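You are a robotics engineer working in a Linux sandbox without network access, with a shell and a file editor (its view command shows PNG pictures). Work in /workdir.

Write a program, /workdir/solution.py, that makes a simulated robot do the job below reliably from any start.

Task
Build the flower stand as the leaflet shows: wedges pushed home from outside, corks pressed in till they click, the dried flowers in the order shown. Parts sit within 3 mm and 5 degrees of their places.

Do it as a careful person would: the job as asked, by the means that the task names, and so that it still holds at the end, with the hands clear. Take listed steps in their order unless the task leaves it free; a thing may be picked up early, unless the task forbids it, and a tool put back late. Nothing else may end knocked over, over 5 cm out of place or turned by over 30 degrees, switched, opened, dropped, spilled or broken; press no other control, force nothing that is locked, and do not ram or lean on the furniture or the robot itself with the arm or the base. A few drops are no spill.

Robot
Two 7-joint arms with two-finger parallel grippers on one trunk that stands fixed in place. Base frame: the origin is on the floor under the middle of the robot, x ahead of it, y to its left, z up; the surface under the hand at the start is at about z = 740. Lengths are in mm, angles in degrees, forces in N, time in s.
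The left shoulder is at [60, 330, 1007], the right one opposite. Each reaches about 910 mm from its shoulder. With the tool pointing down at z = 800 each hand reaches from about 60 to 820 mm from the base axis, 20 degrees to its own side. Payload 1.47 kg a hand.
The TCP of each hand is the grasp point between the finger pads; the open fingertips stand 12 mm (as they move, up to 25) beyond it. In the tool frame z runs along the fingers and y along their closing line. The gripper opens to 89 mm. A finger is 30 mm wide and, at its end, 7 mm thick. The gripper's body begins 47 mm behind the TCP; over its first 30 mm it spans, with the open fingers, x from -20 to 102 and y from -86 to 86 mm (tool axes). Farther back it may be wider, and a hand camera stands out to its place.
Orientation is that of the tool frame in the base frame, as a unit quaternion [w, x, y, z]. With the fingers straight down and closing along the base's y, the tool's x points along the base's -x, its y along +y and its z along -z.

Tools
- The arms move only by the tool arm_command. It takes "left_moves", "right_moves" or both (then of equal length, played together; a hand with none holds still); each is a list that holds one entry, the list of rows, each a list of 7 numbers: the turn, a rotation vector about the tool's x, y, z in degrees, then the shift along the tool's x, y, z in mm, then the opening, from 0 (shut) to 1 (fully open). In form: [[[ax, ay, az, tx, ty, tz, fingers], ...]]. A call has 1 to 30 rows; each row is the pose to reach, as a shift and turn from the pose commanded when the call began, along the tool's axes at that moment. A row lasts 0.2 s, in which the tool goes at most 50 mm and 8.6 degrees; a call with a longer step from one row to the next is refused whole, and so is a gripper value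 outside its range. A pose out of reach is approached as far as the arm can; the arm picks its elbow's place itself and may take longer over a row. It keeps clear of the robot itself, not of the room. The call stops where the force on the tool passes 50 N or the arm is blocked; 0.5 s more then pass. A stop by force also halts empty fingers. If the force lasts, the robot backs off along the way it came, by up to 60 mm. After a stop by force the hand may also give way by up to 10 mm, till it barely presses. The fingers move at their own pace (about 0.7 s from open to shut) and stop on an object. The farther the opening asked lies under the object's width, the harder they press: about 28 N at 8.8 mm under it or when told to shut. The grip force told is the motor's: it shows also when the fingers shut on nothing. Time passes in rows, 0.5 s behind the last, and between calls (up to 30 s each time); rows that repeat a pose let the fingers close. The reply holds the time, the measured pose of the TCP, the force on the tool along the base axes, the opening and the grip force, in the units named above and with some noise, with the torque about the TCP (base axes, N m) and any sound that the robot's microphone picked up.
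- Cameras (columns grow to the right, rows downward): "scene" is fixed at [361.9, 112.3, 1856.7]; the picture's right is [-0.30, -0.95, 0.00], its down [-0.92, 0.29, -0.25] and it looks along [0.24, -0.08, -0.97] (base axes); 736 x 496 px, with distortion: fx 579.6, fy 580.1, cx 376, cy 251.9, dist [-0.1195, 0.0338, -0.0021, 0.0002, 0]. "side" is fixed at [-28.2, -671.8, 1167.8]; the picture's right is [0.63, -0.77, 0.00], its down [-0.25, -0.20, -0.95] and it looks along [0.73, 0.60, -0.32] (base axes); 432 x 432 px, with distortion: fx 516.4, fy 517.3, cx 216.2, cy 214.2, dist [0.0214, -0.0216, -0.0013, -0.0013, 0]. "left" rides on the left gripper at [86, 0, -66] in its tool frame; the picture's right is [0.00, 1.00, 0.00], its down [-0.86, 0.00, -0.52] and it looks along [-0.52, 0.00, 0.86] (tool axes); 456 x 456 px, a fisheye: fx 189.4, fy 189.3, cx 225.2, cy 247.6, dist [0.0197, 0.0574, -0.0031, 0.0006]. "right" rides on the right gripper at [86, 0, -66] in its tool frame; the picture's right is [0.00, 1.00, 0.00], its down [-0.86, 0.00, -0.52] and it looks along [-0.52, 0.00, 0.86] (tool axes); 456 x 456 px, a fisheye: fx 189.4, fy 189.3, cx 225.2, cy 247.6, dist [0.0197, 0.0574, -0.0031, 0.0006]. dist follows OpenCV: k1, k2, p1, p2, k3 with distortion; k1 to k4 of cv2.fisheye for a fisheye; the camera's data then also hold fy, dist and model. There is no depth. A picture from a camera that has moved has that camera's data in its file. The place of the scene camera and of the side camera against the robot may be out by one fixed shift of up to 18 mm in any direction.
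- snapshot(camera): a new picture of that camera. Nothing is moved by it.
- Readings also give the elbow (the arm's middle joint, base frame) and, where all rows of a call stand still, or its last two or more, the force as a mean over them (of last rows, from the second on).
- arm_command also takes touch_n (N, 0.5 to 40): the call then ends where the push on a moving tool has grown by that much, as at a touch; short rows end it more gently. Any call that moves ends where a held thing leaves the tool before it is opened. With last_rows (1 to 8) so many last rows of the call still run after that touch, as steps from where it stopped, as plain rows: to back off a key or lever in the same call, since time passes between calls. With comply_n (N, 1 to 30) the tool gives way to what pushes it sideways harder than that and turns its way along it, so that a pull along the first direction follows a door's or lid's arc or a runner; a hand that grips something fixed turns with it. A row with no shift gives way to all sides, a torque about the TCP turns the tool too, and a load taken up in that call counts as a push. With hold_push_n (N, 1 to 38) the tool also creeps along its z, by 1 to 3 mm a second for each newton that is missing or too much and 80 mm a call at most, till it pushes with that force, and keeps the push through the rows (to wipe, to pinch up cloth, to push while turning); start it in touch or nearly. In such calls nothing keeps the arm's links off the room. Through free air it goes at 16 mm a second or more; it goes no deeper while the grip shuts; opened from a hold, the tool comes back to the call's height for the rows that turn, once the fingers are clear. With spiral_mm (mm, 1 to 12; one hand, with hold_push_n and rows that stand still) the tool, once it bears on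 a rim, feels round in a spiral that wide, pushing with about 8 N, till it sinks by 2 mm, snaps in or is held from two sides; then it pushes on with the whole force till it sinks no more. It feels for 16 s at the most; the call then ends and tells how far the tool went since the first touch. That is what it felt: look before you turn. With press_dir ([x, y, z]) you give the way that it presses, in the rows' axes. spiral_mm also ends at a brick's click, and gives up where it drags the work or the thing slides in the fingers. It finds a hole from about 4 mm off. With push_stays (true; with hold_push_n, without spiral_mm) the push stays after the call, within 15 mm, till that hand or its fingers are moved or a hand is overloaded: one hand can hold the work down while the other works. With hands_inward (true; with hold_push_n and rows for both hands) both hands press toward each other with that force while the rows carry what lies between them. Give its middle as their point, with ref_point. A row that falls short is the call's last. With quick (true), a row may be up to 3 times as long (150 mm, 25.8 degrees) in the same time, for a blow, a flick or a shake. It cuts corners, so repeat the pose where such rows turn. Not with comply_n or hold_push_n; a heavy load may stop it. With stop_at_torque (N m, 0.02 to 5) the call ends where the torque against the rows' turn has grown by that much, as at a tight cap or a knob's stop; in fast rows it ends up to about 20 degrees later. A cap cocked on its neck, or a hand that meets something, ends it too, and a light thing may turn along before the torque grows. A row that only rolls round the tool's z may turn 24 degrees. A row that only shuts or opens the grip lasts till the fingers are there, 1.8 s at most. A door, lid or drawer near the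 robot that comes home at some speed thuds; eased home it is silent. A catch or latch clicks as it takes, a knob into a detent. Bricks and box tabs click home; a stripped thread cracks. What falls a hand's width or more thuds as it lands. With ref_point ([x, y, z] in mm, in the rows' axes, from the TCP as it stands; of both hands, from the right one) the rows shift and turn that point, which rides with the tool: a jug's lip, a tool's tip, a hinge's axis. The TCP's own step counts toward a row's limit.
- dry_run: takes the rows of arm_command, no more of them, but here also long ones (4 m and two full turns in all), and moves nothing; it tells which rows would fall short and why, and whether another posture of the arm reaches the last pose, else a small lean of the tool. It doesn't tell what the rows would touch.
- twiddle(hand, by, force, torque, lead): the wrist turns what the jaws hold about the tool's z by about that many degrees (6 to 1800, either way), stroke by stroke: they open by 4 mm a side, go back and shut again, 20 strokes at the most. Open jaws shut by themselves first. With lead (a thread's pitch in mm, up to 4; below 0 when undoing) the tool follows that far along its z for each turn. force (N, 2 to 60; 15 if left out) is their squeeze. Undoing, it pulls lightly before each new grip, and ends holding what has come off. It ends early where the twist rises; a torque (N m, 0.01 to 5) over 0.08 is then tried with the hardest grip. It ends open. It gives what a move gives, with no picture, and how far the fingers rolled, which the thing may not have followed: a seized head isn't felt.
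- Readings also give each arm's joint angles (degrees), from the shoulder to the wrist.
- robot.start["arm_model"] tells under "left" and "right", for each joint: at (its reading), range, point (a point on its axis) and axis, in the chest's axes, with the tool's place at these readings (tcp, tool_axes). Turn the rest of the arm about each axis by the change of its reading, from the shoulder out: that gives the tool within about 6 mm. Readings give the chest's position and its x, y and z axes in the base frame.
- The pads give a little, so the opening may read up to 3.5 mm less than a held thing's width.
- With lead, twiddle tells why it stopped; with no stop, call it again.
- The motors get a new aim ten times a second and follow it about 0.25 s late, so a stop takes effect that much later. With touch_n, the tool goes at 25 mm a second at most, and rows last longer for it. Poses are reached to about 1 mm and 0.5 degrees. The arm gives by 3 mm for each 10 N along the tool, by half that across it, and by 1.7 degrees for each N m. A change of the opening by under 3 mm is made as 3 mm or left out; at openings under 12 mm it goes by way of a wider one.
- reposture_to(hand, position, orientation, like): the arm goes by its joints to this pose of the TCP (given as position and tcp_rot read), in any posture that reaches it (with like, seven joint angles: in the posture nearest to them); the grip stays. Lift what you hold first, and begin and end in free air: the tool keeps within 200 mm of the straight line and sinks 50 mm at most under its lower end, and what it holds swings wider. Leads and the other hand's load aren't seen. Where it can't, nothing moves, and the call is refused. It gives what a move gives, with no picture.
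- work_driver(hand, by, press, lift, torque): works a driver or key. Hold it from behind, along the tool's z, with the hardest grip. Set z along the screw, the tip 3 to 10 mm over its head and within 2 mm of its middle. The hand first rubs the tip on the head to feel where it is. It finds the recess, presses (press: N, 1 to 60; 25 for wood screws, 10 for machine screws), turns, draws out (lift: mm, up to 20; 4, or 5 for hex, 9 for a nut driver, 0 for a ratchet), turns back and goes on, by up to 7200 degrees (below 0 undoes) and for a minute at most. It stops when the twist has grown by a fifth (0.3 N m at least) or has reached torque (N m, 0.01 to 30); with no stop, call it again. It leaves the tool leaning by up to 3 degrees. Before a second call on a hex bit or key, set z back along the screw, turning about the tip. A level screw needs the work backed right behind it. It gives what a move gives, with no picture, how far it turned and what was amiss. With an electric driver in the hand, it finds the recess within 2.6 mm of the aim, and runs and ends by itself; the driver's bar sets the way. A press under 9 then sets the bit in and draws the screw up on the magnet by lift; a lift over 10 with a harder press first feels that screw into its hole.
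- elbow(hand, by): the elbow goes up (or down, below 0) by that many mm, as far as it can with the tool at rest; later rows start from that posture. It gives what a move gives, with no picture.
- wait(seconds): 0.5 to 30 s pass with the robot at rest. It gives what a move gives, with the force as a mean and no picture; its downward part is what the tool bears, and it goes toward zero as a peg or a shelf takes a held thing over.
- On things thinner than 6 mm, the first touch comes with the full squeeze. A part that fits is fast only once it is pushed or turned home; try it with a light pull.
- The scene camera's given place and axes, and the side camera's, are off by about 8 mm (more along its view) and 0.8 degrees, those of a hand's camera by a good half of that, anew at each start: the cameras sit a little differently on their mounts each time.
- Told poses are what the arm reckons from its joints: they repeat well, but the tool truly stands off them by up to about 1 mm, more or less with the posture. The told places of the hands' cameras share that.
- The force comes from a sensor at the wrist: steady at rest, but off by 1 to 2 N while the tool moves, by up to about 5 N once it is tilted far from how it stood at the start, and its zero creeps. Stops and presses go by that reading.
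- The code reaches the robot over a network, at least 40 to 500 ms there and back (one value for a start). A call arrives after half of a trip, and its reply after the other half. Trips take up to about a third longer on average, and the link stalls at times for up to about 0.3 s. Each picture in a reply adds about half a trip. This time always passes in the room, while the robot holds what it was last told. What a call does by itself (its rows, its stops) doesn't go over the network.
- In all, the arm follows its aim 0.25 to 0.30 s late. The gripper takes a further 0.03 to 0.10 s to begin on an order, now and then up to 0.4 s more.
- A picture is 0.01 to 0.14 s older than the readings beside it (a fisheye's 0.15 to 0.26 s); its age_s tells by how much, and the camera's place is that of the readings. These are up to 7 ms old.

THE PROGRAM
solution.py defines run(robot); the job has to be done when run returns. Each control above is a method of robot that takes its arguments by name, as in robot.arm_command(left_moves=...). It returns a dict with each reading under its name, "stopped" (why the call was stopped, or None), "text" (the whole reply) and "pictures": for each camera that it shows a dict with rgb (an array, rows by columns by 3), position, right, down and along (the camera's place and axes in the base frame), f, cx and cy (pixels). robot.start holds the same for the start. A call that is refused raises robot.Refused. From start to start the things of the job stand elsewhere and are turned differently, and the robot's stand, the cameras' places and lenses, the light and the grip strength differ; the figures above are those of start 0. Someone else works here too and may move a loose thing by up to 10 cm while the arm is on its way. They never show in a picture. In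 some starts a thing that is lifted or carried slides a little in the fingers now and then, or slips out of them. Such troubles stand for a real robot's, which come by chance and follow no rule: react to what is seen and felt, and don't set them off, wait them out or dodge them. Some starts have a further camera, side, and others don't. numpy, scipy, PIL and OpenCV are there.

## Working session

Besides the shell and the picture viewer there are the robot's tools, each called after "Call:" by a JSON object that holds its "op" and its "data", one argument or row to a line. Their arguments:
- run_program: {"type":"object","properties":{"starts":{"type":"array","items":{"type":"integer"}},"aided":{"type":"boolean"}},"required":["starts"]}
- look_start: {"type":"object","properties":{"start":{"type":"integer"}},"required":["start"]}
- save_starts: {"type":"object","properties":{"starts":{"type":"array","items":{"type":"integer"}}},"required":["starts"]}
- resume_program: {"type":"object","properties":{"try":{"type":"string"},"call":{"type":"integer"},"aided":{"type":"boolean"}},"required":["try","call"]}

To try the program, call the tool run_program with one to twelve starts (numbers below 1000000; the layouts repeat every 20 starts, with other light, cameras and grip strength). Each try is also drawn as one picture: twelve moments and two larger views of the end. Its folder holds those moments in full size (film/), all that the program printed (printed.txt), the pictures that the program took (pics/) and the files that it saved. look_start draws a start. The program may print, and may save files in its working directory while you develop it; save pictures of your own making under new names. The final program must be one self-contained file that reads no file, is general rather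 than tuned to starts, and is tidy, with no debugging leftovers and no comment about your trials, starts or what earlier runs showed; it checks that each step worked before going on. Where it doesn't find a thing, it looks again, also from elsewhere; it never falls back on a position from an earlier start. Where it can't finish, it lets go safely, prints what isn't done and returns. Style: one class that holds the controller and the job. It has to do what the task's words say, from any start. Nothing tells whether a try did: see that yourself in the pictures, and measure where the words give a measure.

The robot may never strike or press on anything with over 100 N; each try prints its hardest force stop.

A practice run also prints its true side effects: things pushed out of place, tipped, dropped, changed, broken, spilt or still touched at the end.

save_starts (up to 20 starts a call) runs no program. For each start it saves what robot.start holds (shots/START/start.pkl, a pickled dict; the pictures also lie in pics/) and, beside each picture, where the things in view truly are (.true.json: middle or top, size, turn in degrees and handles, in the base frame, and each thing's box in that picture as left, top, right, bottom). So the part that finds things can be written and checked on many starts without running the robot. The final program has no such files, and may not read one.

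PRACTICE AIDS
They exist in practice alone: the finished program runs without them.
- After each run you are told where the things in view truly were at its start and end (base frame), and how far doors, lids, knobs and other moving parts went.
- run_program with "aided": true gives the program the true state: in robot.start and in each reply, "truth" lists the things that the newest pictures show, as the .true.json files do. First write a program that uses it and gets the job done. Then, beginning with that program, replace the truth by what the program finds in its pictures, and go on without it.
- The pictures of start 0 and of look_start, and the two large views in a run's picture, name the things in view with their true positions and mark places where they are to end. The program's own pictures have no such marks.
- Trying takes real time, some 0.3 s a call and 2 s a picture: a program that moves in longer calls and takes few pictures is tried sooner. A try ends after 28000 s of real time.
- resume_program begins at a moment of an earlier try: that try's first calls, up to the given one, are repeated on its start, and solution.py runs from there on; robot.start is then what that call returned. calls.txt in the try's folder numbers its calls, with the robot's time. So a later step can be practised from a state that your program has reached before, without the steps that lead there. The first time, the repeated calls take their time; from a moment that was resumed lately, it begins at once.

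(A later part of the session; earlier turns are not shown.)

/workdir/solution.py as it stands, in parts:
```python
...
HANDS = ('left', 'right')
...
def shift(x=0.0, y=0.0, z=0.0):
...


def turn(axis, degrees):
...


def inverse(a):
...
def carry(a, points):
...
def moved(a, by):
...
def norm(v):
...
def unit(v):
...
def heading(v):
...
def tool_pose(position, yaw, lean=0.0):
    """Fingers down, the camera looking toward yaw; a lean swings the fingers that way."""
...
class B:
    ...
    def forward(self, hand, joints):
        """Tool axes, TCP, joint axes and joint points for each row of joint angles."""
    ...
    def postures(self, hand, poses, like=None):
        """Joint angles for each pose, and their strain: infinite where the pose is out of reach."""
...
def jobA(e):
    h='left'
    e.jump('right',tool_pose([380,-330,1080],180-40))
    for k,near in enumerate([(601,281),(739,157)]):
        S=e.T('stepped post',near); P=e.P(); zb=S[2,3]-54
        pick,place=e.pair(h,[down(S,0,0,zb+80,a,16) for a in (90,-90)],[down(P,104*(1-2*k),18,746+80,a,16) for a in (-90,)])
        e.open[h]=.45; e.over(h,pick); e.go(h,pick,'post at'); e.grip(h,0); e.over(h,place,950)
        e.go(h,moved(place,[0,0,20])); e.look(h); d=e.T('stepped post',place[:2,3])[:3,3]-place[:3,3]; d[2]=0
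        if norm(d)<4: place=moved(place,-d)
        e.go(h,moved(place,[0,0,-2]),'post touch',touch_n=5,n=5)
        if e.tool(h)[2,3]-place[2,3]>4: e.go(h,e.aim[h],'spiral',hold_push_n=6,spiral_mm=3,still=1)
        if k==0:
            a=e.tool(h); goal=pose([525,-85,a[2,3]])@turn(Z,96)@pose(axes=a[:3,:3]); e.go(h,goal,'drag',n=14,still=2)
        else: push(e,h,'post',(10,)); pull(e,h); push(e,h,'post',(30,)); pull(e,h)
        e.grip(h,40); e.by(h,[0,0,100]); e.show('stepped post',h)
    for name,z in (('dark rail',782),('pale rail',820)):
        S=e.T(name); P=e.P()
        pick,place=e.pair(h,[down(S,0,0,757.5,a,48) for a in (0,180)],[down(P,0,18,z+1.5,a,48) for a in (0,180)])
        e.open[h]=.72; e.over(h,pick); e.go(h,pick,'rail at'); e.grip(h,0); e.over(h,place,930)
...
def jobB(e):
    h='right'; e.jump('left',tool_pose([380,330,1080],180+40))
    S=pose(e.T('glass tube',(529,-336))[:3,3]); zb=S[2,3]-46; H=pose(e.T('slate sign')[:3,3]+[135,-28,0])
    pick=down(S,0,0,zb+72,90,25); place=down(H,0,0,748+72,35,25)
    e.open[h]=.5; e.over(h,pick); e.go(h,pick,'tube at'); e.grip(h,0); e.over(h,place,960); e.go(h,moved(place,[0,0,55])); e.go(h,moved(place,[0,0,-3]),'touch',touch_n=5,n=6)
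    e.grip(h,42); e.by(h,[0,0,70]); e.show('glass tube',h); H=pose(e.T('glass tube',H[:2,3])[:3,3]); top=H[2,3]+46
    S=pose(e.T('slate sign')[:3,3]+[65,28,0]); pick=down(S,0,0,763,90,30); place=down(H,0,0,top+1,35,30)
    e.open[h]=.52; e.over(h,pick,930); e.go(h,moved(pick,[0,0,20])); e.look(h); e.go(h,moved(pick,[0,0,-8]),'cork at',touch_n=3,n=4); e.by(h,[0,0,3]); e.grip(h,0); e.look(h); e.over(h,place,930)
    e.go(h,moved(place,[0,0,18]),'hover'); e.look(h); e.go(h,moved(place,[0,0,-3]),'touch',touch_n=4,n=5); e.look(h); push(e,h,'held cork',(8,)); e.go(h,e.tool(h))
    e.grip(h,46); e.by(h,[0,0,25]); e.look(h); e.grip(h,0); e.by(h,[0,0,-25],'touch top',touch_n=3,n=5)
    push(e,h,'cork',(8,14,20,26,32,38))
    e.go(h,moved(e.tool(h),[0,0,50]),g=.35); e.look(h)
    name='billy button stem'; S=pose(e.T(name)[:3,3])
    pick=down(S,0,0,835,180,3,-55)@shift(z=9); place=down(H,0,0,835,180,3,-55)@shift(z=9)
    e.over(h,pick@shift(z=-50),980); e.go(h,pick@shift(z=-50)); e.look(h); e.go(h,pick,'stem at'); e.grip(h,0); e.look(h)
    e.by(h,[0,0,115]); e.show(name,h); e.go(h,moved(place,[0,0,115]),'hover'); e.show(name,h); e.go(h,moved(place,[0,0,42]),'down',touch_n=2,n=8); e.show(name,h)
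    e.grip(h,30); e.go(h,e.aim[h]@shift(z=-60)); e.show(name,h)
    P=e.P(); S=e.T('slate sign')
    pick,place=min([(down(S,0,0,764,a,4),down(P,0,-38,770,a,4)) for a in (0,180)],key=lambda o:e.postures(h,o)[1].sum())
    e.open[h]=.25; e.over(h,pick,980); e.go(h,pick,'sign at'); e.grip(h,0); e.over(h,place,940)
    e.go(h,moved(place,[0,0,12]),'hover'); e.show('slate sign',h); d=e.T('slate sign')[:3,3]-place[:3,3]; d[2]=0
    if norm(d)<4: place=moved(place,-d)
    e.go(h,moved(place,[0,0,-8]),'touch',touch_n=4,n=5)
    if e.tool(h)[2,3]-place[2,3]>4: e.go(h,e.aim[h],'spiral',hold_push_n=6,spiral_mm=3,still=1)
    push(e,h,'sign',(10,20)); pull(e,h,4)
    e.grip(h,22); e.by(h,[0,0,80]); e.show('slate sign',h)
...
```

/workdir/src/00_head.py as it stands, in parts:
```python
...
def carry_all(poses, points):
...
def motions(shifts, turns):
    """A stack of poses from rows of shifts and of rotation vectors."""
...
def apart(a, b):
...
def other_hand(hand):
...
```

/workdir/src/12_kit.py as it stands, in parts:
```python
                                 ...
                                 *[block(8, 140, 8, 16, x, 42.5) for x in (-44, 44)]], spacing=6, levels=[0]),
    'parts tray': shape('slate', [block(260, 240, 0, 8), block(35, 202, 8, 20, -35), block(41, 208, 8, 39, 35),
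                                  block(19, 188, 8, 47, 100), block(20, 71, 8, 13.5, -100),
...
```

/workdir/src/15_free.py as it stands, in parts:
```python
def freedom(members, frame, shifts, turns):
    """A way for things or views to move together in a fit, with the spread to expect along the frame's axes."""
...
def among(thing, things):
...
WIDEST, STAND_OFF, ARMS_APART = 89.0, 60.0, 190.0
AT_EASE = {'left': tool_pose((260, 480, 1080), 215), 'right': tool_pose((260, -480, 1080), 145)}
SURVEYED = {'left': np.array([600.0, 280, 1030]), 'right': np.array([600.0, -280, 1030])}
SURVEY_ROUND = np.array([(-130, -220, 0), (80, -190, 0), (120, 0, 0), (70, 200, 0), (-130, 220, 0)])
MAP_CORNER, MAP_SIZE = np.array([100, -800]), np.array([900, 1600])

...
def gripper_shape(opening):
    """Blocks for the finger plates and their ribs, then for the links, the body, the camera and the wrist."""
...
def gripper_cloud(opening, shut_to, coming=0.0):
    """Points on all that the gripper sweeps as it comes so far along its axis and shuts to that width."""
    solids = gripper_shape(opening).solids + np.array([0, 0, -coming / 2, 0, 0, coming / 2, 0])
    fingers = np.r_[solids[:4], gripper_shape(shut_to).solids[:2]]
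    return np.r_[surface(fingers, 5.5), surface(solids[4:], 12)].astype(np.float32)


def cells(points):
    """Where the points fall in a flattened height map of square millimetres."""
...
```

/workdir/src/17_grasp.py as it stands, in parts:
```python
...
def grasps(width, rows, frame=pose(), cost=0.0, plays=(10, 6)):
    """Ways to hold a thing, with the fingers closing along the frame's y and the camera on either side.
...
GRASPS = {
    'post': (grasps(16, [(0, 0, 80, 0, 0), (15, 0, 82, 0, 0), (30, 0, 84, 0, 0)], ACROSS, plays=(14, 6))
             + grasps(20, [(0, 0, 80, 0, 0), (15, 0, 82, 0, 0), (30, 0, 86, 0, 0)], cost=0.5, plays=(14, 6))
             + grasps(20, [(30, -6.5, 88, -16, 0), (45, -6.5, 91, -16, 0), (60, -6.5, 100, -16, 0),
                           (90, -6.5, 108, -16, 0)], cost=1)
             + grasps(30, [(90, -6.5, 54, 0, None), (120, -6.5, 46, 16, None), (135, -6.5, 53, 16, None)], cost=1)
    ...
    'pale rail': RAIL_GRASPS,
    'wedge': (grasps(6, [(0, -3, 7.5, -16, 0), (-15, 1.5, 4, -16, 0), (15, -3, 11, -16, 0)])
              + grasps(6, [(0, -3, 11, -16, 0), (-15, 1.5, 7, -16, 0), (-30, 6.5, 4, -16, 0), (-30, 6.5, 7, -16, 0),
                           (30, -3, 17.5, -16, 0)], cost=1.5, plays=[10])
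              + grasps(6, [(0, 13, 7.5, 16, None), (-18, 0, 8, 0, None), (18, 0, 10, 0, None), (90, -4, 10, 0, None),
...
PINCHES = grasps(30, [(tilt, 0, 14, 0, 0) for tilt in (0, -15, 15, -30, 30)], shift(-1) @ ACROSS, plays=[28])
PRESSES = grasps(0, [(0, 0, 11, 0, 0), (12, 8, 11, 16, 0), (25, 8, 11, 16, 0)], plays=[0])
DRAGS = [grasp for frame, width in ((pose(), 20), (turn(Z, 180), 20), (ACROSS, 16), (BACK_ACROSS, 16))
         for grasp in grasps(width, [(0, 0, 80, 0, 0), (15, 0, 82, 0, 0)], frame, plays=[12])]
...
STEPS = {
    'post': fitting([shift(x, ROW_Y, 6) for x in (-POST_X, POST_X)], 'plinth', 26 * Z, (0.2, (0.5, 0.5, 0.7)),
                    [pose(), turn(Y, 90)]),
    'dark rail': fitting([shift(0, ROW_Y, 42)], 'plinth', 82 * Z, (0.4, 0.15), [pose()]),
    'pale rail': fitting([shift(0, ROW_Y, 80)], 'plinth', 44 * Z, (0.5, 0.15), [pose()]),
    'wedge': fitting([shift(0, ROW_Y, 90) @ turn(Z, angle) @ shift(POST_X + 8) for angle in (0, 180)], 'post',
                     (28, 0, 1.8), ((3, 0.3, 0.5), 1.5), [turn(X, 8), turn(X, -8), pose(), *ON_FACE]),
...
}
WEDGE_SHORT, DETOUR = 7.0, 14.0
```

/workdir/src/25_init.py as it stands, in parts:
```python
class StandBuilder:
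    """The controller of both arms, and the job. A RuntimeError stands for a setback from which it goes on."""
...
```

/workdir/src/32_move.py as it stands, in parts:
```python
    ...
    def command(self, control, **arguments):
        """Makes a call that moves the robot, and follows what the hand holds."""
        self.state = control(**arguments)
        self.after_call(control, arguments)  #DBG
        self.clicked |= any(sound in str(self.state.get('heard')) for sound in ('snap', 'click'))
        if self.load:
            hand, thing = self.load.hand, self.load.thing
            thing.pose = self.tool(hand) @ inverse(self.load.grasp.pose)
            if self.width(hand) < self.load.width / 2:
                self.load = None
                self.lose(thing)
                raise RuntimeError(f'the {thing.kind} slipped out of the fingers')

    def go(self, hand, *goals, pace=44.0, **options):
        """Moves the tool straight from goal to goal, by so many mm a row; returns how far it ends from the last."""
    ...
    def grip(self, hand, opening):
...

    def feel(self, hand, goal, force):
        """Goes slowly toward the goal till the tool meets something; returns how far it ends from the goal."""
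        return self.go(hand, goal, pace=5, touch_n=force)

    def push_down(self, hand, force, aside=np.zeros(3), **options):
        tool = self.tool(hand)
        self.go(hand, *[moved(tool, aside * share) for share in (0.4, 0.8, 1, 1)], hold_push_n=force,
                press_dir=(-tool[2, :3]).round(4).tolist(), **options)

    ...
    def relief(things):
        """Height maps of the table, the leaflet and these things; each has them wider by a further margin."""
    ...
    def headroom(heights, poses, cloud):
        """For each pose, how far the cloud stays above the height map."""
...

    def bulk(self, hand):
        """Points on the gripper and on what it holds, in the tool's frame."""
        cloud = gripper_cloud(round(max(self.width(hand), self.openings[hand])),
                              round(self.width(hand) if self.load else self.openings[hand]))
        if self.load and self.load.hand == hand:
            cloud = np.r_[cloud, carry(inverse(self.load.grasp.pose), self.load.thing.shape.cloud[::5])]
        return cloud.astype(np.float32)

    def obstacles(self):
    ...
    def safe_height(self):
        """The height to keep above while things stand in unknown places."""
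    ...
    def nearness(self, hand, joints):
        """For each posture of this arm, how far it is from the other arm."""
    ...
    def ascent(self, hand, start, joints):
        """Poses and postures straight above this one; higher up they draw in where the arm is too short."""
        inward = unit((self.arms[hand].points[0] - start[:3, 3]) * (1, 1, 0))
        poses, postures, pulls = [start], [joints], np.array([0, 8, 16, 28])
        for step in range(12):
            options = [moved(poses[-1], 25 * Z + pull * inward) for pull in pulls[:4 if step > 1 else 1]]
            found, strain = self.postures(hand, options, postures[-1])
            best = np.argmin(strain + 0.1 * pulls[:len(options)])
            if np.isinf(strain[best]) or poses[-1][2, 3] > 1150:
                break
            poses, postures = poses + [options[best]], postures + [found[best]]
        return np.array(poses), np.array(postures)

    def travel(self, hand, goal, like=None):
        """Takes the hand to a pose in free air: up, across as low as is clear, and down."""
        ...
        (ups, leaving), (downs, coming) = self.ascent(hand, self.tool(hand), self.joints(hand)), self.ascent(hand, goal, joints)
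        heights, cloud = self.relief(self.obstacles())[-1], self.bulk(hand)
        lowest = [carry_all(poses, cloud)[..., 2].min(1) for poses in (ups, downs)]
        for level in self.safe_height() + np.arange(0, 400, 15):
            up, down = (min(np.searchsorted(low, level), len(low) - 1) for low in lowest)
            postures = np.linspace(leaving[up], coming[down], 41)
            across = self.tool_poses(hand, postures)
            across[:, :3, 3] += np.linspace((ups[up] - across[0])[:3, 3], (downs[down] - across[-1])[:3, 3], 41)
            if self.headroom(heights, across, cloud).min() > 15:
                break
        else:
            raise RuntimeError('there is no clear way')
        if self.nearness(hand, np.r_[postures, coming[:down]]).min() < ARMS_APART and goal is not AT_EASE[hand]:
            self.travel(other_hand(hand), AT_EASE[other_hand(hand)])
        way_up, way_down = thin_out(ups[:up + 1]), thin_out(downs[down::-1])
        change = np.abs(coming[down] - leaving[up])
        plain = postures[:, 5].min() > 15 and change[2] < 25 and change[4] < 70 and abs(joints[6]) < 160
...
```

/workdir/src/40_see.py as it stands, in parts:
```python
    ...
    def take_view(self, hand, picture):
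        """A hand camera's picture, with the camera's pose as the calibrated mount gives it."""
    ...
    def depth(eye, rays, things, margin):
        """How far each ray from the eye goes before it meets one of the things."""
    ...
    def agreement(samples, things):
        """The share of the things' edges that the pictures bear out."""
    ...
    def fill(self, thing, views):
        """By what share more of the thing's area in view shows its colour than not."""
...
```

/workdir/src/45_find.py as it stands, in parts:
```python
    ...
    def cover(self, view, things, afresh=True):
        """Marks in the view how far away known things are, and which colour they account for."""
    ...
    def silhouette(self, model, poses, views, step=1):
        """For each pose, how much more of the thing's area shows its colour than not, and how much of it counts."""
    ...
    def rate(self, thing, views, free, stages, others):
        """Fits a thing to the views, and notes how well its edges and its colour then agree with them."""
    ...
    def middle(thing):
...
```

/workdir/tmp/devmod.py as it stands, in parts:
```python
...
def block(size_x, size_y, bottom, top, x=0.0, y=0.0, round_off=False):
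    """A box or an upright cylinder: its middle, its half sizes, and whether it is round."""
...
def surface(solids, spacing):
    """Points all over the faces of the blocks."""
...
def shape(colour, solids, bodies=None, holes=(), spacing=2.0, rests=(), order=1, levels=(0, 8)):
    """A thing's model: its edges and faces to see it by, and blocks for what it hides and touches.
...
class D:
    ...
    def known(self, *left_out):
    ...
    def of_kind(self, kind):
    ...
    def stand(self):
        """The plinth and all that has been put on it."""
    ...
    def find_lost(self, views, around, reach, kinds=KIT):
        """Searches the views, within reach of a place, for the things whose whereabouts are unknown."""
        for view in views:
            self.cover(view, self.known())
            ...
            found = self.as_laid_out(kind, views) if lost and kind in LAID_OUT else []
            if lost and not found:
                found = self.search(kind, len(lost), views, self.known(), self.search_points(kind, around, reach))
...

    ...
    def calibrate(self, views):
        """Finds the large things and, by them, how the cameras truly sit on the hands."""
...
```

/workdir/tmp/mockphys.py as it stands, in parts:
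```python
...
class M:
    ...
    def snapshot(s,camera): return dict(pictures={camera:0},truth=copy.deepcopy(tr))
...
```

View /workdir/tmp/a.png

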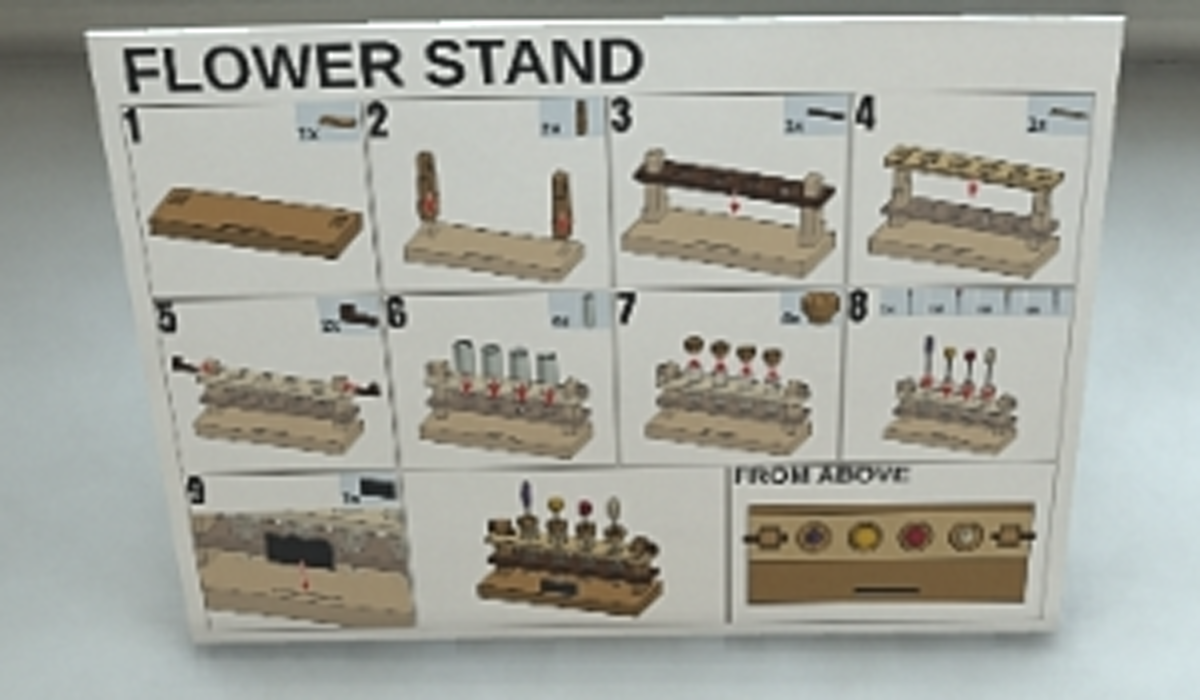

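```bash
cd /workdir; sed -n 1,40p exp_survey.py | cut -c1-220; sed -n 50,58p runs/007_start20/calls.txt | cut -c1-300; for s in 60 80; do grep -v truth runs/007_start$s/log.txt | cut -c1-210 | head -30; done | head -34
```

```text
    def call(self,name,**kw):
        import time
        t=time.time(); t0=self.state['time']
        self.state=getattr(self.robot,name)(**kw)
        print(name,'dt %.1f real %.1f'%(self.state['time']-t0,time.time()-t),self.state['stopped'])
        return self.state
    def err(self,h):
        T=self.tool(h); print('   ',h,'err',np.round((T-self.aim[h])[:3,3],1),np.round(turn_between(self.aim[h],T),2),self.state[h+'_joint angles'],self.state[h+'_wrist_force'])
    def rows(self,h,goal,n,still,g=1.):
        a=self.aim[h]; out=[]
        for k in list(range(1,n+1))+[n]*still:
            p=blend(a,goal,k/n); out.append([float(v) for v in np.r_[turn_between(a,p),(inverse(a)@p)[:3,3],g]])
        self.aim[h]=goal
        return [out]
    def jump(self,h,goal):
        q,s=self.postures(h,[goal]); x=Rotation.from_matrix(goal[:3,:3]).as_quat(scalar_first=True)
        print('plan',np.round(q[0],1),s, 'maxdq',np.abs(q[0]-self.state[h+'_joint angles']).max().round(), 'dist',norm((goal-self.aim[h])[:3,3]).round())
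        self.call('reposture_to',hand=h,position=goal[:3,3].tolist(),orientation=x.tolist(),like=q[0].tolist()); self.aim[h]=goal; self.err(h)
    def snap(self,c):
        o=self.robot.snapshot(camera=c); self.shots.append((c,o['pictures'][c],{k:v for k,v in self.state.items() if k!='pictures'}))
        if c in HANDS: print('      cam',np.round(carry(inverse(self.tool(c)),o['pictures'][c]['position']),2))

def run(robot):
    import pickle
    b=B(robot); b.shots=[]; b.aim={h:b.tool(h) for h in HANDS}
    tr=robot.start['truth']; tr=tr['things'] if isinstance(tr,dict) and 'things' in tr else tr
    if isinstance(tr,dict): tr=[t for v in tr.values() for t in (v['things'] if isinstance(v,dict) else v)]
    get=lambda n:np.array([t for t in tr if t['name']==n][0]['centre'])
    cr=get('slate sign')+[95,0,0]; cl=get('pale rail')*0.6+get('stand plinth')*0.4
    cl[1]=max(cl[1],cr[1]+440)
    def view(c,dx,dy):
        yaw=heading([-dx,-dy]); T=tool_pose((0,0,0),yaw,6)
        cam=np.array([min(c[0],610)+dx,c[1]+dy,1015]); return moved(T,cam-carry(T,[86,0,-66]))
    pat=[(-140,-150),(90,-140),(90,140),(-140,150)]
    for k,(dx,dy) in enumerate(pat):
        g={'left':view(cl,dx,dy),'right':view(cr,dx,dy)}
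        if k==0:
            for h in ('right','left'): b.jump(h,g[h])
        else:
            n=int(max(np.ceil(norm(turn_between(b.aim[h],g[h]))/22) for h in HANDS))
50 101.0 s arm_command
51 102.8 s arm_command
52 104.5 s arm_command
53 106.3 s reposture_to
54 107.6 s arm_command
55 107.9 s snapshot
56 110.6 s arm_command
57 112.4 s arm_command
58 114.0 s arm_command
  3 tube at        t11 r p [ 528.8 -336.   844.4] err [-0.2  0.  -0.4] [-0.1 -0.1 -0.2] F [0.4, -0.2, 0.1] w 44.7 0.0  
  4 grip           t13 r p [ 529.  -336.2  844.8] err [ 0.  -0.2 -0. ] [-0.1 -0.1 -0.2] F [0.3, 0.0, 0.1] w 24.7 28.2  
  8 touch          t22 r p [ 635.2 -298.   844.7] err [0.2 0.  2.9] [-0.  0. -0.] F [0.3, -0.2, 0.4] w 24.7 28.0  (right hand): the force on the tool changed by as much as was asked; the commanded pose now lies
  9 grip           t23 r p [ 635.2 -297.9  844.7] err [0.1 0.1 0.2] [0. 0. 0.] F [0.3, -0.2, 0.1] w 41.6 0.0  
 16 cork at        t32 r p [ 564.8 -241.8  779.6] err [-0.2  0.2 -0. ] [0.1 0.1 0.1] F [-0.2, 0.0, 0.2] w 46.3 0.0  
 18 grip           t34 r p [ 565.  -241.6  784.3] err [0.  0.4 1.7] [0.1 0.1 0.1] F [-1.5, -0.4, 3.6] w 27.6 27.9  
 22 hover          t39 r p [ 635.8 -298.   883.8] err [-0.2  0.   0.2] [-0.   0.  -0.2] F [-0.3, 0.0, -0.3] w 27.6 27.3  
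 24 touch          t42 r p [ 636.1 -297.6  866.8] err [0.1 0.4 4.2] [-0.   0.1 -0.2] F [-0.1, -0.1, 0.1] w 27.6 27.4  (right hand): the force on the tool changed by as much as was asked; the commanded pose now 
 26 held cork push8 t44 r p [ 636.9 -297.5  866.6] err [ 0.8  0.1 -0.1] [ 0.2 -0.2  0. ] F [-1.6, 0.0, 8.3] w 27.6 27.1  
 28 grip           t46 r p [ 636.  -297.8  865.2] err [-0.9 -0.3 -1.4] [-0.1  0.1 -0. ] F [-0.1, 0.0, -0.1] w 46.0 0.1  
 31 grip           t49 r p [ 635.7 -297.9  890.6] err [-1.2 -0.4 -1. ] [-0.1  0.1 -0. ] F [-0.3, -0.2, 0.0] w 0.0 22.4  
 32 touch top      t51 r p [ 635.6 -298.2  876.4] err [-1.3 -0.7  9.8] [-0.1  0.1 -0. ] F [0.0, 0.1, 0.6] w 0.0 22.2  (right hand): the force on the tool changed by as much as was asked; the commanded pose now 
 33 cork push8     t53 r p [ 637.2 -298.1  876.2] err [1.6 0.1 0.1] [ 0.3 -0.3  0.1] F [-0.7, -0.2, 8.1] w 0.0 22.3  
 34 cork push14    t55 r p [ 637.9 -298.1  876. ] err [ 0.6 -0.   4.3] [ 0.  -0.1 -0.1] F [-2.4, -0.5, 13.6] w 0.0 22.1  
 35 cork push20    t56 r p [ 639.1 -298.3  875.7] err [ 0.7 -0.3  7.2] [ 0.2 -0.2 -0. ] F [-2.7, -1.6, 19.1] w 0.0 22.0  
 36 cork push26    t58 r p [ 640.8 -298.8  875.1] err [ 1.2 -0.8  9.9] [ 0.2 -0.3  0.1] F [-3.3, -1.4, 25.7] w 0.0 21.3  
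 37 cork push32    t60 r p [ 642.  -299.2  875.4] err [ 0.5 -0.7 14.4] [0.2 0.1 0. ] F [-3.4, -2.3, 31.8] w 0.0 21.7  {'heard': 'snap'}
 38 cork push38    t62 r p [ 643.4 -299.2  875.3] err [ 0.7 -0.5 17.4] [ 0.2 -0.2 -0. ] F [-5.1, -2.2, 38.4] w 0.0 22.4  
 45 stem at        t72 r p [ 687.9 -183.9  843.8] err [-0.4  0.1 -0.1] [ 0.  0. -0.] F [0.0, -0.4, 0.1] w 30.7 0.1  
 46 grip           t73 r p [ 688.4 -183.8  843.9] err [0.1 0.2 0. ] [-0.1  0.1 -0.1] F [-0.1, 0.1, 0.1] w 2.9 25.0  
 50 hover          t77 r p [ 623.6 -298.1  959.2] err [ 0.3 -0.1  0.3] [ 0.   0.1 -0. ] F [0.1, 0.6, 0.2] w 2.9 24.4  
 52 down           t81 r p [ 623.  -297.8  885.6] err [-0.3  0.2 -0.3] [ 0.  0. -0.] F [0.1, -0.1, -0.1] w 2.9 24.3  
 54 grip           t83 r p [ 623.1 -297.9  885.9] err [-0.2  0.1  0. ] [ 0.   0.1 -0. ] F [-0.1, 0.1, 0.0] w 29.9 0.0  
 59 sign at        t94 r p [ 499.4 -269.6  788.5] err [-0.6  0.4 -0. ] [ 0.1 -0.1  0.1] F [0.1, 0.2, -0.1] w 22.1 0.0  
 60 grip           t95 r p [ 499.5 -269.7  788.8] err [-0.5  0.3  0.3] [ 0.1 -0.1  0.1] F [-0.1, 0.3, -0.1] w 3.9 25.6  
 63 hover          t102 r p [578.8  83.4 806.7] err [-0.2 -0.4  0.2] [ 0.2  0.1 -0.2] F [-0.1, 0.1, -0.1] w 3.9 25.8  
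 65 touch          t104 r p [579.1  83.9 802.7] err [ 0.2 -0.7 16.2] [ 0.2  0.1 -0.2] F [-0.4, 0.0, 0.3] w 3.9 25.8  (right hand): the force on the tool changed by as much as was asked; the commanded pose now l
 66 spiral         t111 r p [574.1  84.4 792.4] err [ -5.1   0.5 -10.1] [-0.1 -0.2  0. ] F [-0.1, 0.2, -0.1] w 3.9 25.9  (right hand): it sank and bears again, or is held from two sides; the commanded pose is n
 67 sign push10    t113 r p [575.   85.4 792.5] err [0.9 1.  0. ] [ 0.1 -0.  -0.1] F [-3.7, -2.4, 9.2] w 3.9 25.8  
 68 sign push20    t115 r p [575.3  85.6 792.5] err [-0.4 -0.3  5.1] [0.2 0.2 0.1] F [-7.0, -5.6, 20.6] w 3.9 25.6  
  3 tube at        t12 r p [ 528.7 -335.8  845. ] err [-0.3  0.2  0.2] [-0.1 -0.1 -0. ] F [0.2, 0.0, 0.1] w 44.8 0.1  
  4 grip           t13 r p [ 528.5 -335.9  844.6] err [-0.5  0.1 -0.2] [-0.1 -0.1 -0. ] F [-0.2, -0.2, 0.1] w 24.9 27.3  
  8 touch          t22 r p [ 635.  -297.8  844.7] err [0.  0.2 2.9] [ 0.1  0.  -0. ] F [-0.4, -0.2, 0.1] w 24.9 27.8  (right hand): the force on the tool changed by as much as was asked; the commanded pose now 
  9 grip           t23 r p [ 635.  -297.8  844.7] err [-0.1 -0.   0.1] [0. 0. 0.] F [0.0, -0.3, 0.2] w 41.6 0.2  
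```

```bash
cd /workdir; python3 - <<'E'
import re
def sub(f,a,b):
    s=open(f).read(); assert s.count(a)==1,(f,a,s.count(a)); open(f,'w').write(s.replace(a,b))
sub('src/17_grasp.py',"""    'wedge': (grasps(6, [(0, -3, 7.5, -16, 0), (-15, 1.5, 4, -16, 0), (15, -3, 11, -16, 0)])
              + grasps(6, [(0, -3, 11, -16, 0), (-15, 1.5, 7, -16, 0), (-30, 6.5, 4, -16, 0), (-30, 6.5, 7, -16, 0),
                           (30, -3, 17.5, -16, 0)], cost=1.5, plays=[10])""","""    'wedge': (grasps(6, [(0, -3, 7.5, -16, 7), (-15, 1.5, 4, -16, 7), (15, -3, 11, -16, 7)])
              + grasps(6, [(0, -3, 11, -16, 7), (-15, 1.5, 7, -16, 7), (-30, 6.5, 4, -16, 7), (-30, 6.5, 7, -16, 7),
                           (30, -3, 17.5, -16, 7)], cost=1.5, plays=[10])""")
sub('src/17_grasp.py',"[shift(0, ROW_Y, 90) @ turn(Z, angle)","[shift(0, ROW_Y, 90.3) @ turn(Z, angle)")
sub('src/17_grasp.py',"WEDGE_SHORT, DETOUR = 7.0, 14.0","DETOUR = 14.0")
sub('src/15_free.py',"""    return np.r_[surface(fingers, 5.5), surface(solids[4:], 12)].astype(np.float32)""",
"""    return np.r_[surface(fingers, 5.5), surface(solids[4:] + np.array([0, 0, 0, 3, 3, 3, 0]), 13)].astype(np.float32)""")
sub('src/15_free.py',"MAP_CORNER, MAP_SIZE","ARM_GIRTH = np.array([(0, 0, -55), (45, 0, -35), (-45, 0, -35), (0, 45, -35), (0, -45, -35)])\nMAP_CORNER, MAP_SIZE")
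sub('src/32_move.py',"""            if self.width(hand) < self.load.width / 2:""","""            if self.width(hand) < self.load.width - max(1.6, self.load.width / 4):""")
sub('src/32_move.py',"""    def feel(self, hand, goal, force):
        \"\"\"Goes slowly toward the goal till the tool meets something; returns how far it ends from the goal.\"\"\"
        return self.go(hand, goal, pace=5, touch_n=force)
""","""    def feel(self, hand, force, *goals):
        \"\"\"Goes slowly from goal to goal till the tool meets something; returns how far it ends from the last.\"\"\"
        return self.go(hand, *goals, pace=5, touch_n=force)

    def back_off(self, hand, distance=STAND_OFF):
        self.go(hand, self.tool(hand) @ shift(z=-distance), pace=20)
""")
sub('src/32_move.py',"""    def bulk(self, hand):""","""    def arm_room(self, heights, hand, joints):
        \"\"\"For each posture, how far the wrist and the forearm stay above the height map.\"\"\"
        elbows, wrists = self.forward(hand, joints)[3][:, [3, 5], None].transpose(1, 0, 2, 3)
        points = np.concatenate([wrists + share * (elbows - wrists) + ARM_GIRTH for share in (0, 0.15, 0.3, 0.5)], 1)
        return (points[..., 2] - heights.ravel()[cells(points)]).min(1)

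    def bulk(self, hand):""")
sub('src/32_move.py',"""            if self.headroom(heights, across, cloud).min() > 15:""","""            if self.headroom(heights, across, cloud).min() > 15 and self.arm_room(heights, hand, postures).min() > 5:""")
E
cat > src/52_track.py <<'E'

    def lose(self, thing):
        thing.last, thing.pose, thing.seat, thing.clear = self.middle(thing), None, None, False

    def look(self, hand):
        picture = self.robot.snapshot(camera=hand)['pictures'][hand]
        return self.take_view(hand, picture)

    def look_from(self, hand, tool):
        self.travel(hand, tool)
        return self.look(hand)

    def survey(self):
        """Looks over the whole table with both hands for all that is lost, each time from other places."""
        if self.surveys == 5:
            raise LookupError(', '.join(thing.kind for thing in self.things if thing.pose is None) + ' not found')
        self.surveys += 1
        views = [self.take_view(hand, picture) for hand, picture in self.state.get('pictures', {}).items()
                 if hand in HANDS]
        for hand, side in zip(HANDS, (1, -1)):
            self.openings[hand] = WIDEST
            for offset in SURVEY_ROUND * (1, side, 1) + (self.surveys > 1) * self.random.uniform(-50, 50, (5, 3)) * (1, 1, 0):
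                tool = tool_pose(SURVEYED[hand] + offset, heading(-offset), 6) @ shift(-86, 0, 66)
                if self.postures(hand, [tool])[1][0] < np.inf:
                    views.append(self.look_from(hand, tool))
        self.keep('survey', views)  #DBG
        if self.plinth.pose is None and not self.stand()[1:]:
            self.calibrate(views)
        self.recheck(views)
        self.find_lost(views, np.zeros(3), np.inf)
        self.note_seats()
        self.report('survey', self.things)  #DBG

    def recheck(self, views):
        """Loses those things that the views show not to be where they were."""
        for thing in self.obstacles():
            if not among(thing, self.stand()) and self.fill(thing, views) < -0.2:
                self.log('gone', thing.kind, self.fill(thing, views))  #DBG
                self.lose(thing)

    def inspect(self, place):
        """Looks closely at a place, from three sides, for the things that are lost."""
        place = np.minimum(place, (np.inf, np.inf, max(TABLE, self.relief(self.obstacles())[-1].ravel()[cells(place)]) + 30))
        hand, tools = self.vantages(HANDS, place, 3)
        views = [self.look_from(hand, tool) for tool in tools]
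        self.keep('inspect', views, place=place)  #DBG
        self.recheck(views)
        lost = [thing for thing in self.things if thing.pose is None]
        self.find_lost(views, place, 140, [thing.kind for thing in lost if thing.last is not None])
        for thing in lost:
            thing.clear = thing.pose is not None and norm(self.middle(thing) - place) < 60
            if thing.pose is not None or thing.last is not None and norm((thing.last - place)[:2]) < 60:
                thing.last = None
        self.note_seats()
        self.report('inspect', lost)  #DBG

    def confirm(self, thing, view):
        """Fits a thing anew just before it is taken, and makes sure that it still is where it was."""
        before, others = thing.pose, self.known(thing)
        if thing.level:
            free = freedom([thing], pose(self.middle(thing)), (2.5, 2.5, 0.3), (0.03, 0.03, 3))
        elif thing.kind in FLOWERS:
            free = freedom([thing], thing.pose @ shift(z=25), 0.7, (1, 1, 0.1))
        else:
            free = freedom([thing], pose(self.middle(thing)), 1, 1)
        self.keep('confirm', [view], thing=thing)  #DBG
        self.cover(view, others)
        self.rate(thing, [view], free, STAGES if thing.shape.colour != 'slate' else FINE_STAGES, others)
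        self.log('confirm', thing.kind, 'edges %.2f fill %.2f moved %.1f' % (thing.edges, thing.fill, apart(before, thing.pose)))  #DBG
        self.report('confirm', [thing])  #DBG
        if thing.edges < 0.25 or thing.fill < 0 or norm(carry(before, thing.shape.middle) - self.middle(thing)) > 4:
            self.lose(thing)
            self.recheck([view])
            raise RuntimeError(f'the {thing.kind} is not where it was')

    # ------------------------------------------------------------ keeping track of the stand

    def nominal(self, kind, seat, short=0.0):
        """The pose of a part in its seat, or so far short of it, by the plinth alone."""
        return self.plinth.pose @ STEPS[kind].seats[seat] @ pose(short * unit(STEPS[kind].entry))

    def holder(self, kind, seat):
        """The part of the stand that takes a part in this seat."""
        return min([thing for thing in self.stand() if thing.kind == STEPS[kind].into] or [self.plinth],
                   key=lambda thing: apart(thing.pose, self.nominal(kind, seat)))

    def seat_pose(self, kind, seat, short=0.0):
        """The pose of a part in its seat, or so far short of it, by the part that takes it."""
        holder = self.holder(kind, seat)
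        off = pose() if holder is self.plinth else holder.pose @ inverse(self.nominal(holder.kind, holder.seat))
        return off @ self.nominal(kind, seat, short)

    def free_seats(self, kind):
        return [seat for seat in range(len(STEPS[kind].seats)) if all(thing.seat != seat for thing in self.of_kind(kind))]

    def note_seats(self):
        """Counts those things to the stand that were found in a seat."""
        for thing in self.obstacles():
            if thing.kind in STEPS and thing.seat is None and self.plinth.pose is not None:
                for seat in self.free_seats(thing.kind):
                    off = inverse(self.nominal(thing.kind, seat)) @ thing.pose
                    slack = 9 if thing.kind == 'wedge' or thing.kind in FLOWERS else 2.5
                    if norm(carry(off, thing.shape.middle) - thing.shape.middle) < slack and off[2, 2] > 0.99:
                        thing.seat, thing.pose = seat, self.nominal(thing.kind, seat)

    def fit_stand(self, place, views, stages):
        """Fits the stand to the views from this pose of the plinth; returns the edge samples."""
        parts = self.stand()
        self.plinth.pose = pose((*place[:2, 3], TABLE)) @ turn(Z, heading(place[:, 0]))
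        for thing in parts[1:]:
            thing.pose = self.nominal(thing.kind, thing.seat, 7 * (thing.kind == 'wedge' and not thing.home))
        freedoms = [freedom(parts, self.plinth.pose, (4, 4, 0.5), (0.15, 0.15, 3))]
        freedoms += [freedom([thing], thing.pose, *STEPS[thing.kind].slack) for thing in parts[1:]]
        freedoms += [freedom([view], None, 0.7, 0.15) for view in views[1:]]
        if self.load:
            thing, pads = self.load.thing, self.tool(self.load.hand) @ shift(z=15)
            thing.pose = self.tool(self.load.hand) @ inverse(self.load.grasp.pose)
            spreads = ((1.5, 0.4, 1.5), (0.4, 2, 0.4)) if stages is FINE_STAGES else ((4, 0.4, 4), (0.4, 8, 0.4))
            parts, freedoms = parts + [thing], freedoms + [freedom([thing], pads, *spreads)]
        return self.fit(parts, views, freedoms, stages, self.known(*parts))

    def search_stand(self, views):
        """The pose of the plinth, some way from where it was, in which the whole stand best matches the views."""
        parts, poses = self.stand()[:7], self.plinth.pose[None]
        for view in views:
            self.cover(view, [])
        for size, count in ((70, 1500), (25, 100), (10, 50), (4, 50)):
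            steps = size * self.random.normal(size=(count * len(poses), 3))
            poses = np.repeat(poses, count, 0) @ motions(steps * (1, 1, 0), steps * (0, 0, 0.4))
            gains = sum(self.silhouette(thing.shape, poses @ inverse(self.plinth.pose) @ thing.pose, views, 2)[0]
                        for thing in parts)
            poses = poses[np.argsort(-gains)[:6]]
        return poses[0]

    def sight(self, views, *guesses):
        """Finds the stand, and what a hand holds, precisely; the first view's camera counts as true."""
        self.keep('sight', views, guesses=guesses)  #DBG
        things = self.stand() + ([self.load.thing] if self.load else [])
        before, fits = [thing.pose for thing in things], []
        tries = [(before[0], WIDE_STAGES), *[(place, FINE_STAGES) for place in (before[0], *guesses)], (None, WIDE_STAGES)]
        for place, stages in tries:
            if place is not None or max(fit.score for fit in fits) < 0.4:
                samples = self.fit_stand(self.search_stand(views) if place is None else place, views, stages)
                fits.append(Record(score=self.agreement(samples, things) + 0.01 * (stages is FINE_STAGES),
                                   poses=[thing.pose for thing in things], samples=samples))
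                for thing, place in zip(things, before):
                    thing.pose = place
        best = max(fits, key=lambda fit: fit.score)
        self.log('sight', ' '.join('%.2f' % fit.score for fit in fits), 'moved %.1f' % apart(before[0], best.poses[0]), ' '.join('%s %.2f' % (thing.kind[:4], self.agreement(best.samples, [thing])) for thing in things))  #DBG
        if best.score < 0.25:
            raise RuntimeError('the stand is not to be made out')
        for thing, place in zip(things, best.poses):
            thing.pose, thing.edges = place, self.agreement(best.samples, [thing])
        if self.load:
            self.load.grasp.pose = inverse(self.load.thing.pose) @ self.tool(self.load.hand)
        self.report('sight', [things[0], things[-1]])  #DBG

    def check_seated(self, things, views):
        """Makes sure that these parts are to be seen in their seats."""
        self.sight(views)
        self.log('check', ' '.join('%s %.2f/%.2f' % (thing.kind[:4], thing.edges, self.fill(thing, views)) for thing in things))  #DBG
        missing = [thing for thing in things if self.fill(thing, views) < -0.1]
        for thing in missing:
            self.lose(thing)
        if missing:
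            raise RuntimeError(f'the {missing[0].kind} is not in its seat')
E
cat > src/55_plan.py <<'E'

    # ------------------------------------------------------------ planning

    def shoulder(self, hand):
        return self.arms[hand].points[0]

    def reach_costs(self, hand, tools, heights, *ways):
        """The strain of each tool pose and of the poses on the ways from it; infinite where the arm can't do them."""
        costs = np.full(len(tools), np.inf)
        near = np.flatnonzero(norm(tools[:, :3, 3] - 170 * tools[:, :3, 2] - self.shoulder(hand)) < 735)
        if len(near):
            joints, strain = self.postures(hand, tools[near])
            costs[near] = np.where(self.arm_room(heights, hand, joints) > 8, strain, np.inf)
            for way in ways:
                fine = costs[near] < np.inf
                near, joints = near[fine], joints[fine]
                if len(near):
                    costs[near] += 0.3 * self.postures(hand, way[near], joints)[1]
        return costs

    def hold_costs(self, places, options, maps, away, seated=False):
        """What it costs to hold a thing, by place, hand, grasp and symmetry; places holds the symmetries of each.

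        The hand has to come and go both along its own axis and by the shift away, which is in the thing's frame at
        a seat and else in the base frame.
        """
        shorts = [pose(unit(away) * (grasp.short or 0) * seated) for grasp in options]
        tools = places[:, None] @ np.array([short @ grasp.pose for short, grasp in zip(shorts, options)])[:, None]
        lifts = np.broadcast_to(places[:, None, :, :3, :3] @ away if seated else away, tools.shape[:3] + (3,))
        lean, roll = np.degrees(np.arccos(np.clip(-tools[..., 2, 2], -1, 1))), np.degrees(np.abs(tools[..., 2, 1]))
        room = np.full(lean.shape, np.inf)
        for k, grasp in enumerate(options):
            cloud = gripper_cloud(grasp.opening, grasp.width, STAND_OFF)
            left = (lean[:, k] < 93) & (roll[:, k] < 25) & (grasp.short is not None or not seated)
            for heights, cost in zip(maps, (8, 3, 1, 0)):
                if left.any():
                    left[left] = self.headroom(heights, tools[:, k][left], cloud) > 0.8
                    room[:, k][left] = cost + grasp.cost / 2
        costs, clear = np.full((2, *room.shape), np.inf), room < np.inf
        lifted = tools[clear]
        lifted[:, :3, 3] += lifts[clear]
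        for cost, hand in zip(costs, HANDS):
            cost[clear] = self.reach_costs(hand, tools[clear], maps[-1], lifted, tools[clear] @ shift(z=-STAND_OFF))
        noise = self.random.exponential(0.01 + min(self.setbacks, 3), (2, 1, len(options), 1))
        return np.moveaxis(costs + room + (lean / 70) ** 2 + (roll / 7) ** 2 + noise, 0, 1)

    def best_hold(self, places, options, maps):
        """The hand, the grasp and the one of the places that suit best."""
        costs = self.hold_costs(places[None], options, maps, 30 * Z)[0]
        if costs.min() == np.inf:
            raise RuntimeError('no hand gets at it')
        hand, grasp, place = np.unravel_index(costs.argmin(), costs.shape)
        return HANDS[hand], options[grasp], place

    def free_table(self, things):
        """A flat map of how far each point of the table is from its edge and from these things."""
        free = (self.relief(things)[0] == TABLE).astype(np.uint8)
        return cv2.distanceTransform(free, cv2.DIST_L2, 5).ravel()

    def parking_places(self, thing, count):
        """Random poses in which the thing may be put down on the bare table, many of them at its front edge."""
        model, random = thing.shape, self.random
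        spots = random.uniform((430, -450, 0), (780, 450, 0), (30 * count, 3))
        spots[::2, 0] = random.uniform(432, 445, 15 * count)
        ways = np.array(STEPS[thing.kind].parked)[random.integers(len(STEPS[thing.kind].parked), size=len(spots))]
        places = motions(spots, np.outer(random.uniform(0, 360, len(spots)), Z)) @ ways @ pose(-model.middle)
        corners = carry_all(places, model.corners)
        places[:, 2, 3] += TABLE - corners[..., 2].min(1)
        return places[self.free_table(self.known(thing))[cells(corners)].min(1) > 20][:count]

    def plan(self, thing, seats, parks=0):
        """The first move on the cheapest way of a thing to one of the seats, over the table if that helps.

        It tells the hand and the grasp, the thing's pose as it is to be taken, and where it goes: to a seat, turned
        by a symmetry, or to a place on the table. Without seats, it goes to the table.
        """
        model, step, maps = thing.shape, STEPS[thing.kind], self.relief(self.known(thing))
        options = GRASPS[thing.kind] + ([self.load.grasp] if self.load else [])
        spin = heading(thing.pose[2]) if len(model.symmetries) > 2 and not self.load else 0
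        poses = thing.pose @ turn(Z, spin) @ model.symmetries
        if self.load:
            source = np.full((2, len(options), 1), np.inf)
            source[HANDS.index(self.load.hand), -1] = 0
        else:
            source = self.hold_costs(poses[None], options, maps, 60 * Z)[0]
        goals = np.array([self.seat_pose(thing.kind, seat) @ model.symmetries for seat in seats]).reshape(-1, len(poses), 4, 4)
        moves = [(self.hold_costs(goals, options, maps, step.entry, True), np.zeros(len(seats)))] * bool(seats)
        if parks and source.min() < np.inf:
            places = self.parking_places(thing, parks)[:, None] @ model.symmetries[::1 + len(poses) // 12]
            costs = self.hold_costs(places, options, maps, 40 * Z)
            own = costs[:, :, :len(GRASPS[thing.kind])].min(3).reshape(len(places), -1)
            onward = np.zeros(len(places))
            if seats:
                onward = DETOUR + (own + moves[0][0][:, :, :len(GRASPS[thing.kind])].min((0, 3)).ravel()).min(1)
                onward = np.minimum(onward, DETOUR + (own + (own + onward[:, None]).min(0)).min(1))
            moves.append((costs, onward))
        totals = [costs + source.min(2)[..., None] + onward[:, None, None, None] for costs, onward in moves]
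        which = int(np.argmin([total.min() for total in totals]))
        place, hand, grasp, symmetry = np.unravel_index(totals[which].argmin(), totals[which].shape)
        move = Record(cost=totals[which].min(), thing=thing, hand=HANDS[hand], grasp=options[grasp], seat=None,
                      pose=poses[source[hand, grasp].argmin()])
        if seats and which == 0:
            move.seat, move.symmetry = seats[place], model.symmetries[symmetry]
        else:
            move.place = places[place, symmetry]
        return move

    def vantages(self, hands, point, count, leans=(0, 25), backs=(55, 80, 115, 160, 210), beside=None):
        """A hand and poses of its tool from which it sees the point closely and from different sides."""
        rows = np.array([(yaw, lean, back) for yaw in range(0, 360, 20) for lean in leans for back in backs])
        tools = np.array([tool_pose(point, yaw, lean) @ shift(-20, 0, -back) for yaw, lean, back in rows])
        rays = carry_all(tools, np.array([[86, 0, -66]]))[:, 0] - point
        heights, cloud = self.relief(self.obstacles())[-1], gripper_cloud(WIDEST, WIDEST)
        clear = self.headroom(np.maximum(heights, self.safe_height() - 20), tools, cloud) > 20
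        hidden = self.depth(point, unit(rays), [*self.obstacles(), *(beside or [])], 2.0) < norm(rays)
        choices = []
        for hand in hands:
            costs = rows[:, 2] / 25 + 6 * hidden + self.reach_costs(hand, tools, heights) + self.random.random(len(rows))
            joints = self.postures(hand, tools)[0]
            costs[~clear | bool(beside) & (self.nearness(hand, joints) < ARMS_APART + 30)] = np.inf
            chosen, total = [], 0
            for _ in range(count):
                chosen, total = chosen + [costs.argmin()], total + costs.min()
                costs = costs + 25 * np.maximum(0, unit(rays) @ unit(rays[chosen[-1]]) - 0.6)
            chosen.sort(key=lambda k: joints[k, 6] * -np.sign(self.joints(hand)[6]))
            choices.append((total, hand, tools[chosen]))
        total, hand, tools = min(choices, key=lambda choice: choice[0])
        if total == np.inf:
            raise RuntimeError('no camera gets a view')
        return hand, tools

    def site_costs(self, sites, free):
        """How unhandy it is to build with the plinth at each of the poses."""
        parts, rails = (min(HANDS, key=lambda hand: norm(self.shoulder(hand) - self.middle(self.of_kind(kind)[0])))
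                        if self.of_kind(kind)[0].pose is not None else side
                        for kind, side in (('parts tray', 'right'), ('dark rail', 'left')))
        row = carry_all(sites, np.array([(x, ROW_Y, 0) for x in (-135, 0, 135)]))
        reaches = np.c_[norm((row - self.shoulder(parts))[..., :2]) - 640, norm((row[:, 1] - self.shoulder(rails))[:, :2]) - 650]
        facing = dot(sites[:, :2, 1], unit((row[:, 1] - self.shoulder(parts) * (1, 0.5, 0))[:, :2]))
        tall = self.free_table([thing for thing in self.known(*self.stand()) if thing.kind in FLOWERS], TABLE_EDGE)
        return ((np.maximum(reaches, 0) / 30) ** 2).sum(1) + 8 * (1 - facing) \
            + (np.maximum(0, 130 - tall[cells(row)].min(1)) / 30) ** 2 \
            + np.maximum(0, 30 - free[cells(carry_all(sites, self.plinth.shape.corners))].min(1)) / 12

    def plan_drag(self, post):
        """A hand, its grasp of the post and the plinth's way to a handier place; None if there is none."""
        shares, start = np.linspace(0, 1, 19)[:, None], self.plinth.pose
        free, outline = self.free_table(self.known(*self.stand())), surface([block(244, 100, 0, 0)], 12)
        outline = outline[(np.abs(outline[:, :2]) > (121, 49)).any(1)].astype(np.float32)
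        begin = np.array([*start[:2, 3], heading(start[:, 0])])
        ends = self.random.uniform((465, -220, begin[2] - 215), (700, 220, begin[2] + 215), (20000, 3))
        costs = self.site_costs(self.planar(ends), free) + np.abs(ends - begin) @ (0.002, 0.002, 0.003)
        fits = free[cells(carry_all(self.planar(ends), outline))].min(1) > 10
        useful = np.flatnonzero(fits & (costs < self.site_costs(start[None], free)[0] - 1))
        chosen = np.repeat(useful[np.argsort(costs[useful])][:1500], 4)
        middles = (begin + ends[chosen]) / 2 + self.random.normal(size=(len(chosen), 3)) * (70, 70, 40) * (np.arange(len(chosen)) % 4)[:, None] / 2
        ways = (1 - shares) ** 2 * begin + 2 * shares * (1 - shares) * middles[:, None] + shares ** 2 * ends[chosen, None]
        ways = self.planar(ways.reshape(-1, 3)).reshape(-1, len(shares), 4, 4)
        room = np.array([free[cells(carry_all(way, outline))].min(1) for way in ways.astype(np.float32)]).reshape(-1, len(shares))
        ways = ways[(room >= np.minimum(8, room[:, :1] - 0.5 + 40 * shares.T)).all(1)]
        heights = self.relief(self.known(*self.stand()))[-1]
        grips = STEPS['post'].seats[post.seat] @ np.array([grasp.pose for grasp in DRAGS])
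        for way in ways[np.unique(np.geomspace(1, max(1, len(ways)), 25).astype(int)) - 1] if len(ways) else []:
            tools, choices = way[::3] @ grips[:, None], []
            for hand in HANDS:
                joints, strain = self.postures(hand, tools.reshape(-1, 4, 4))
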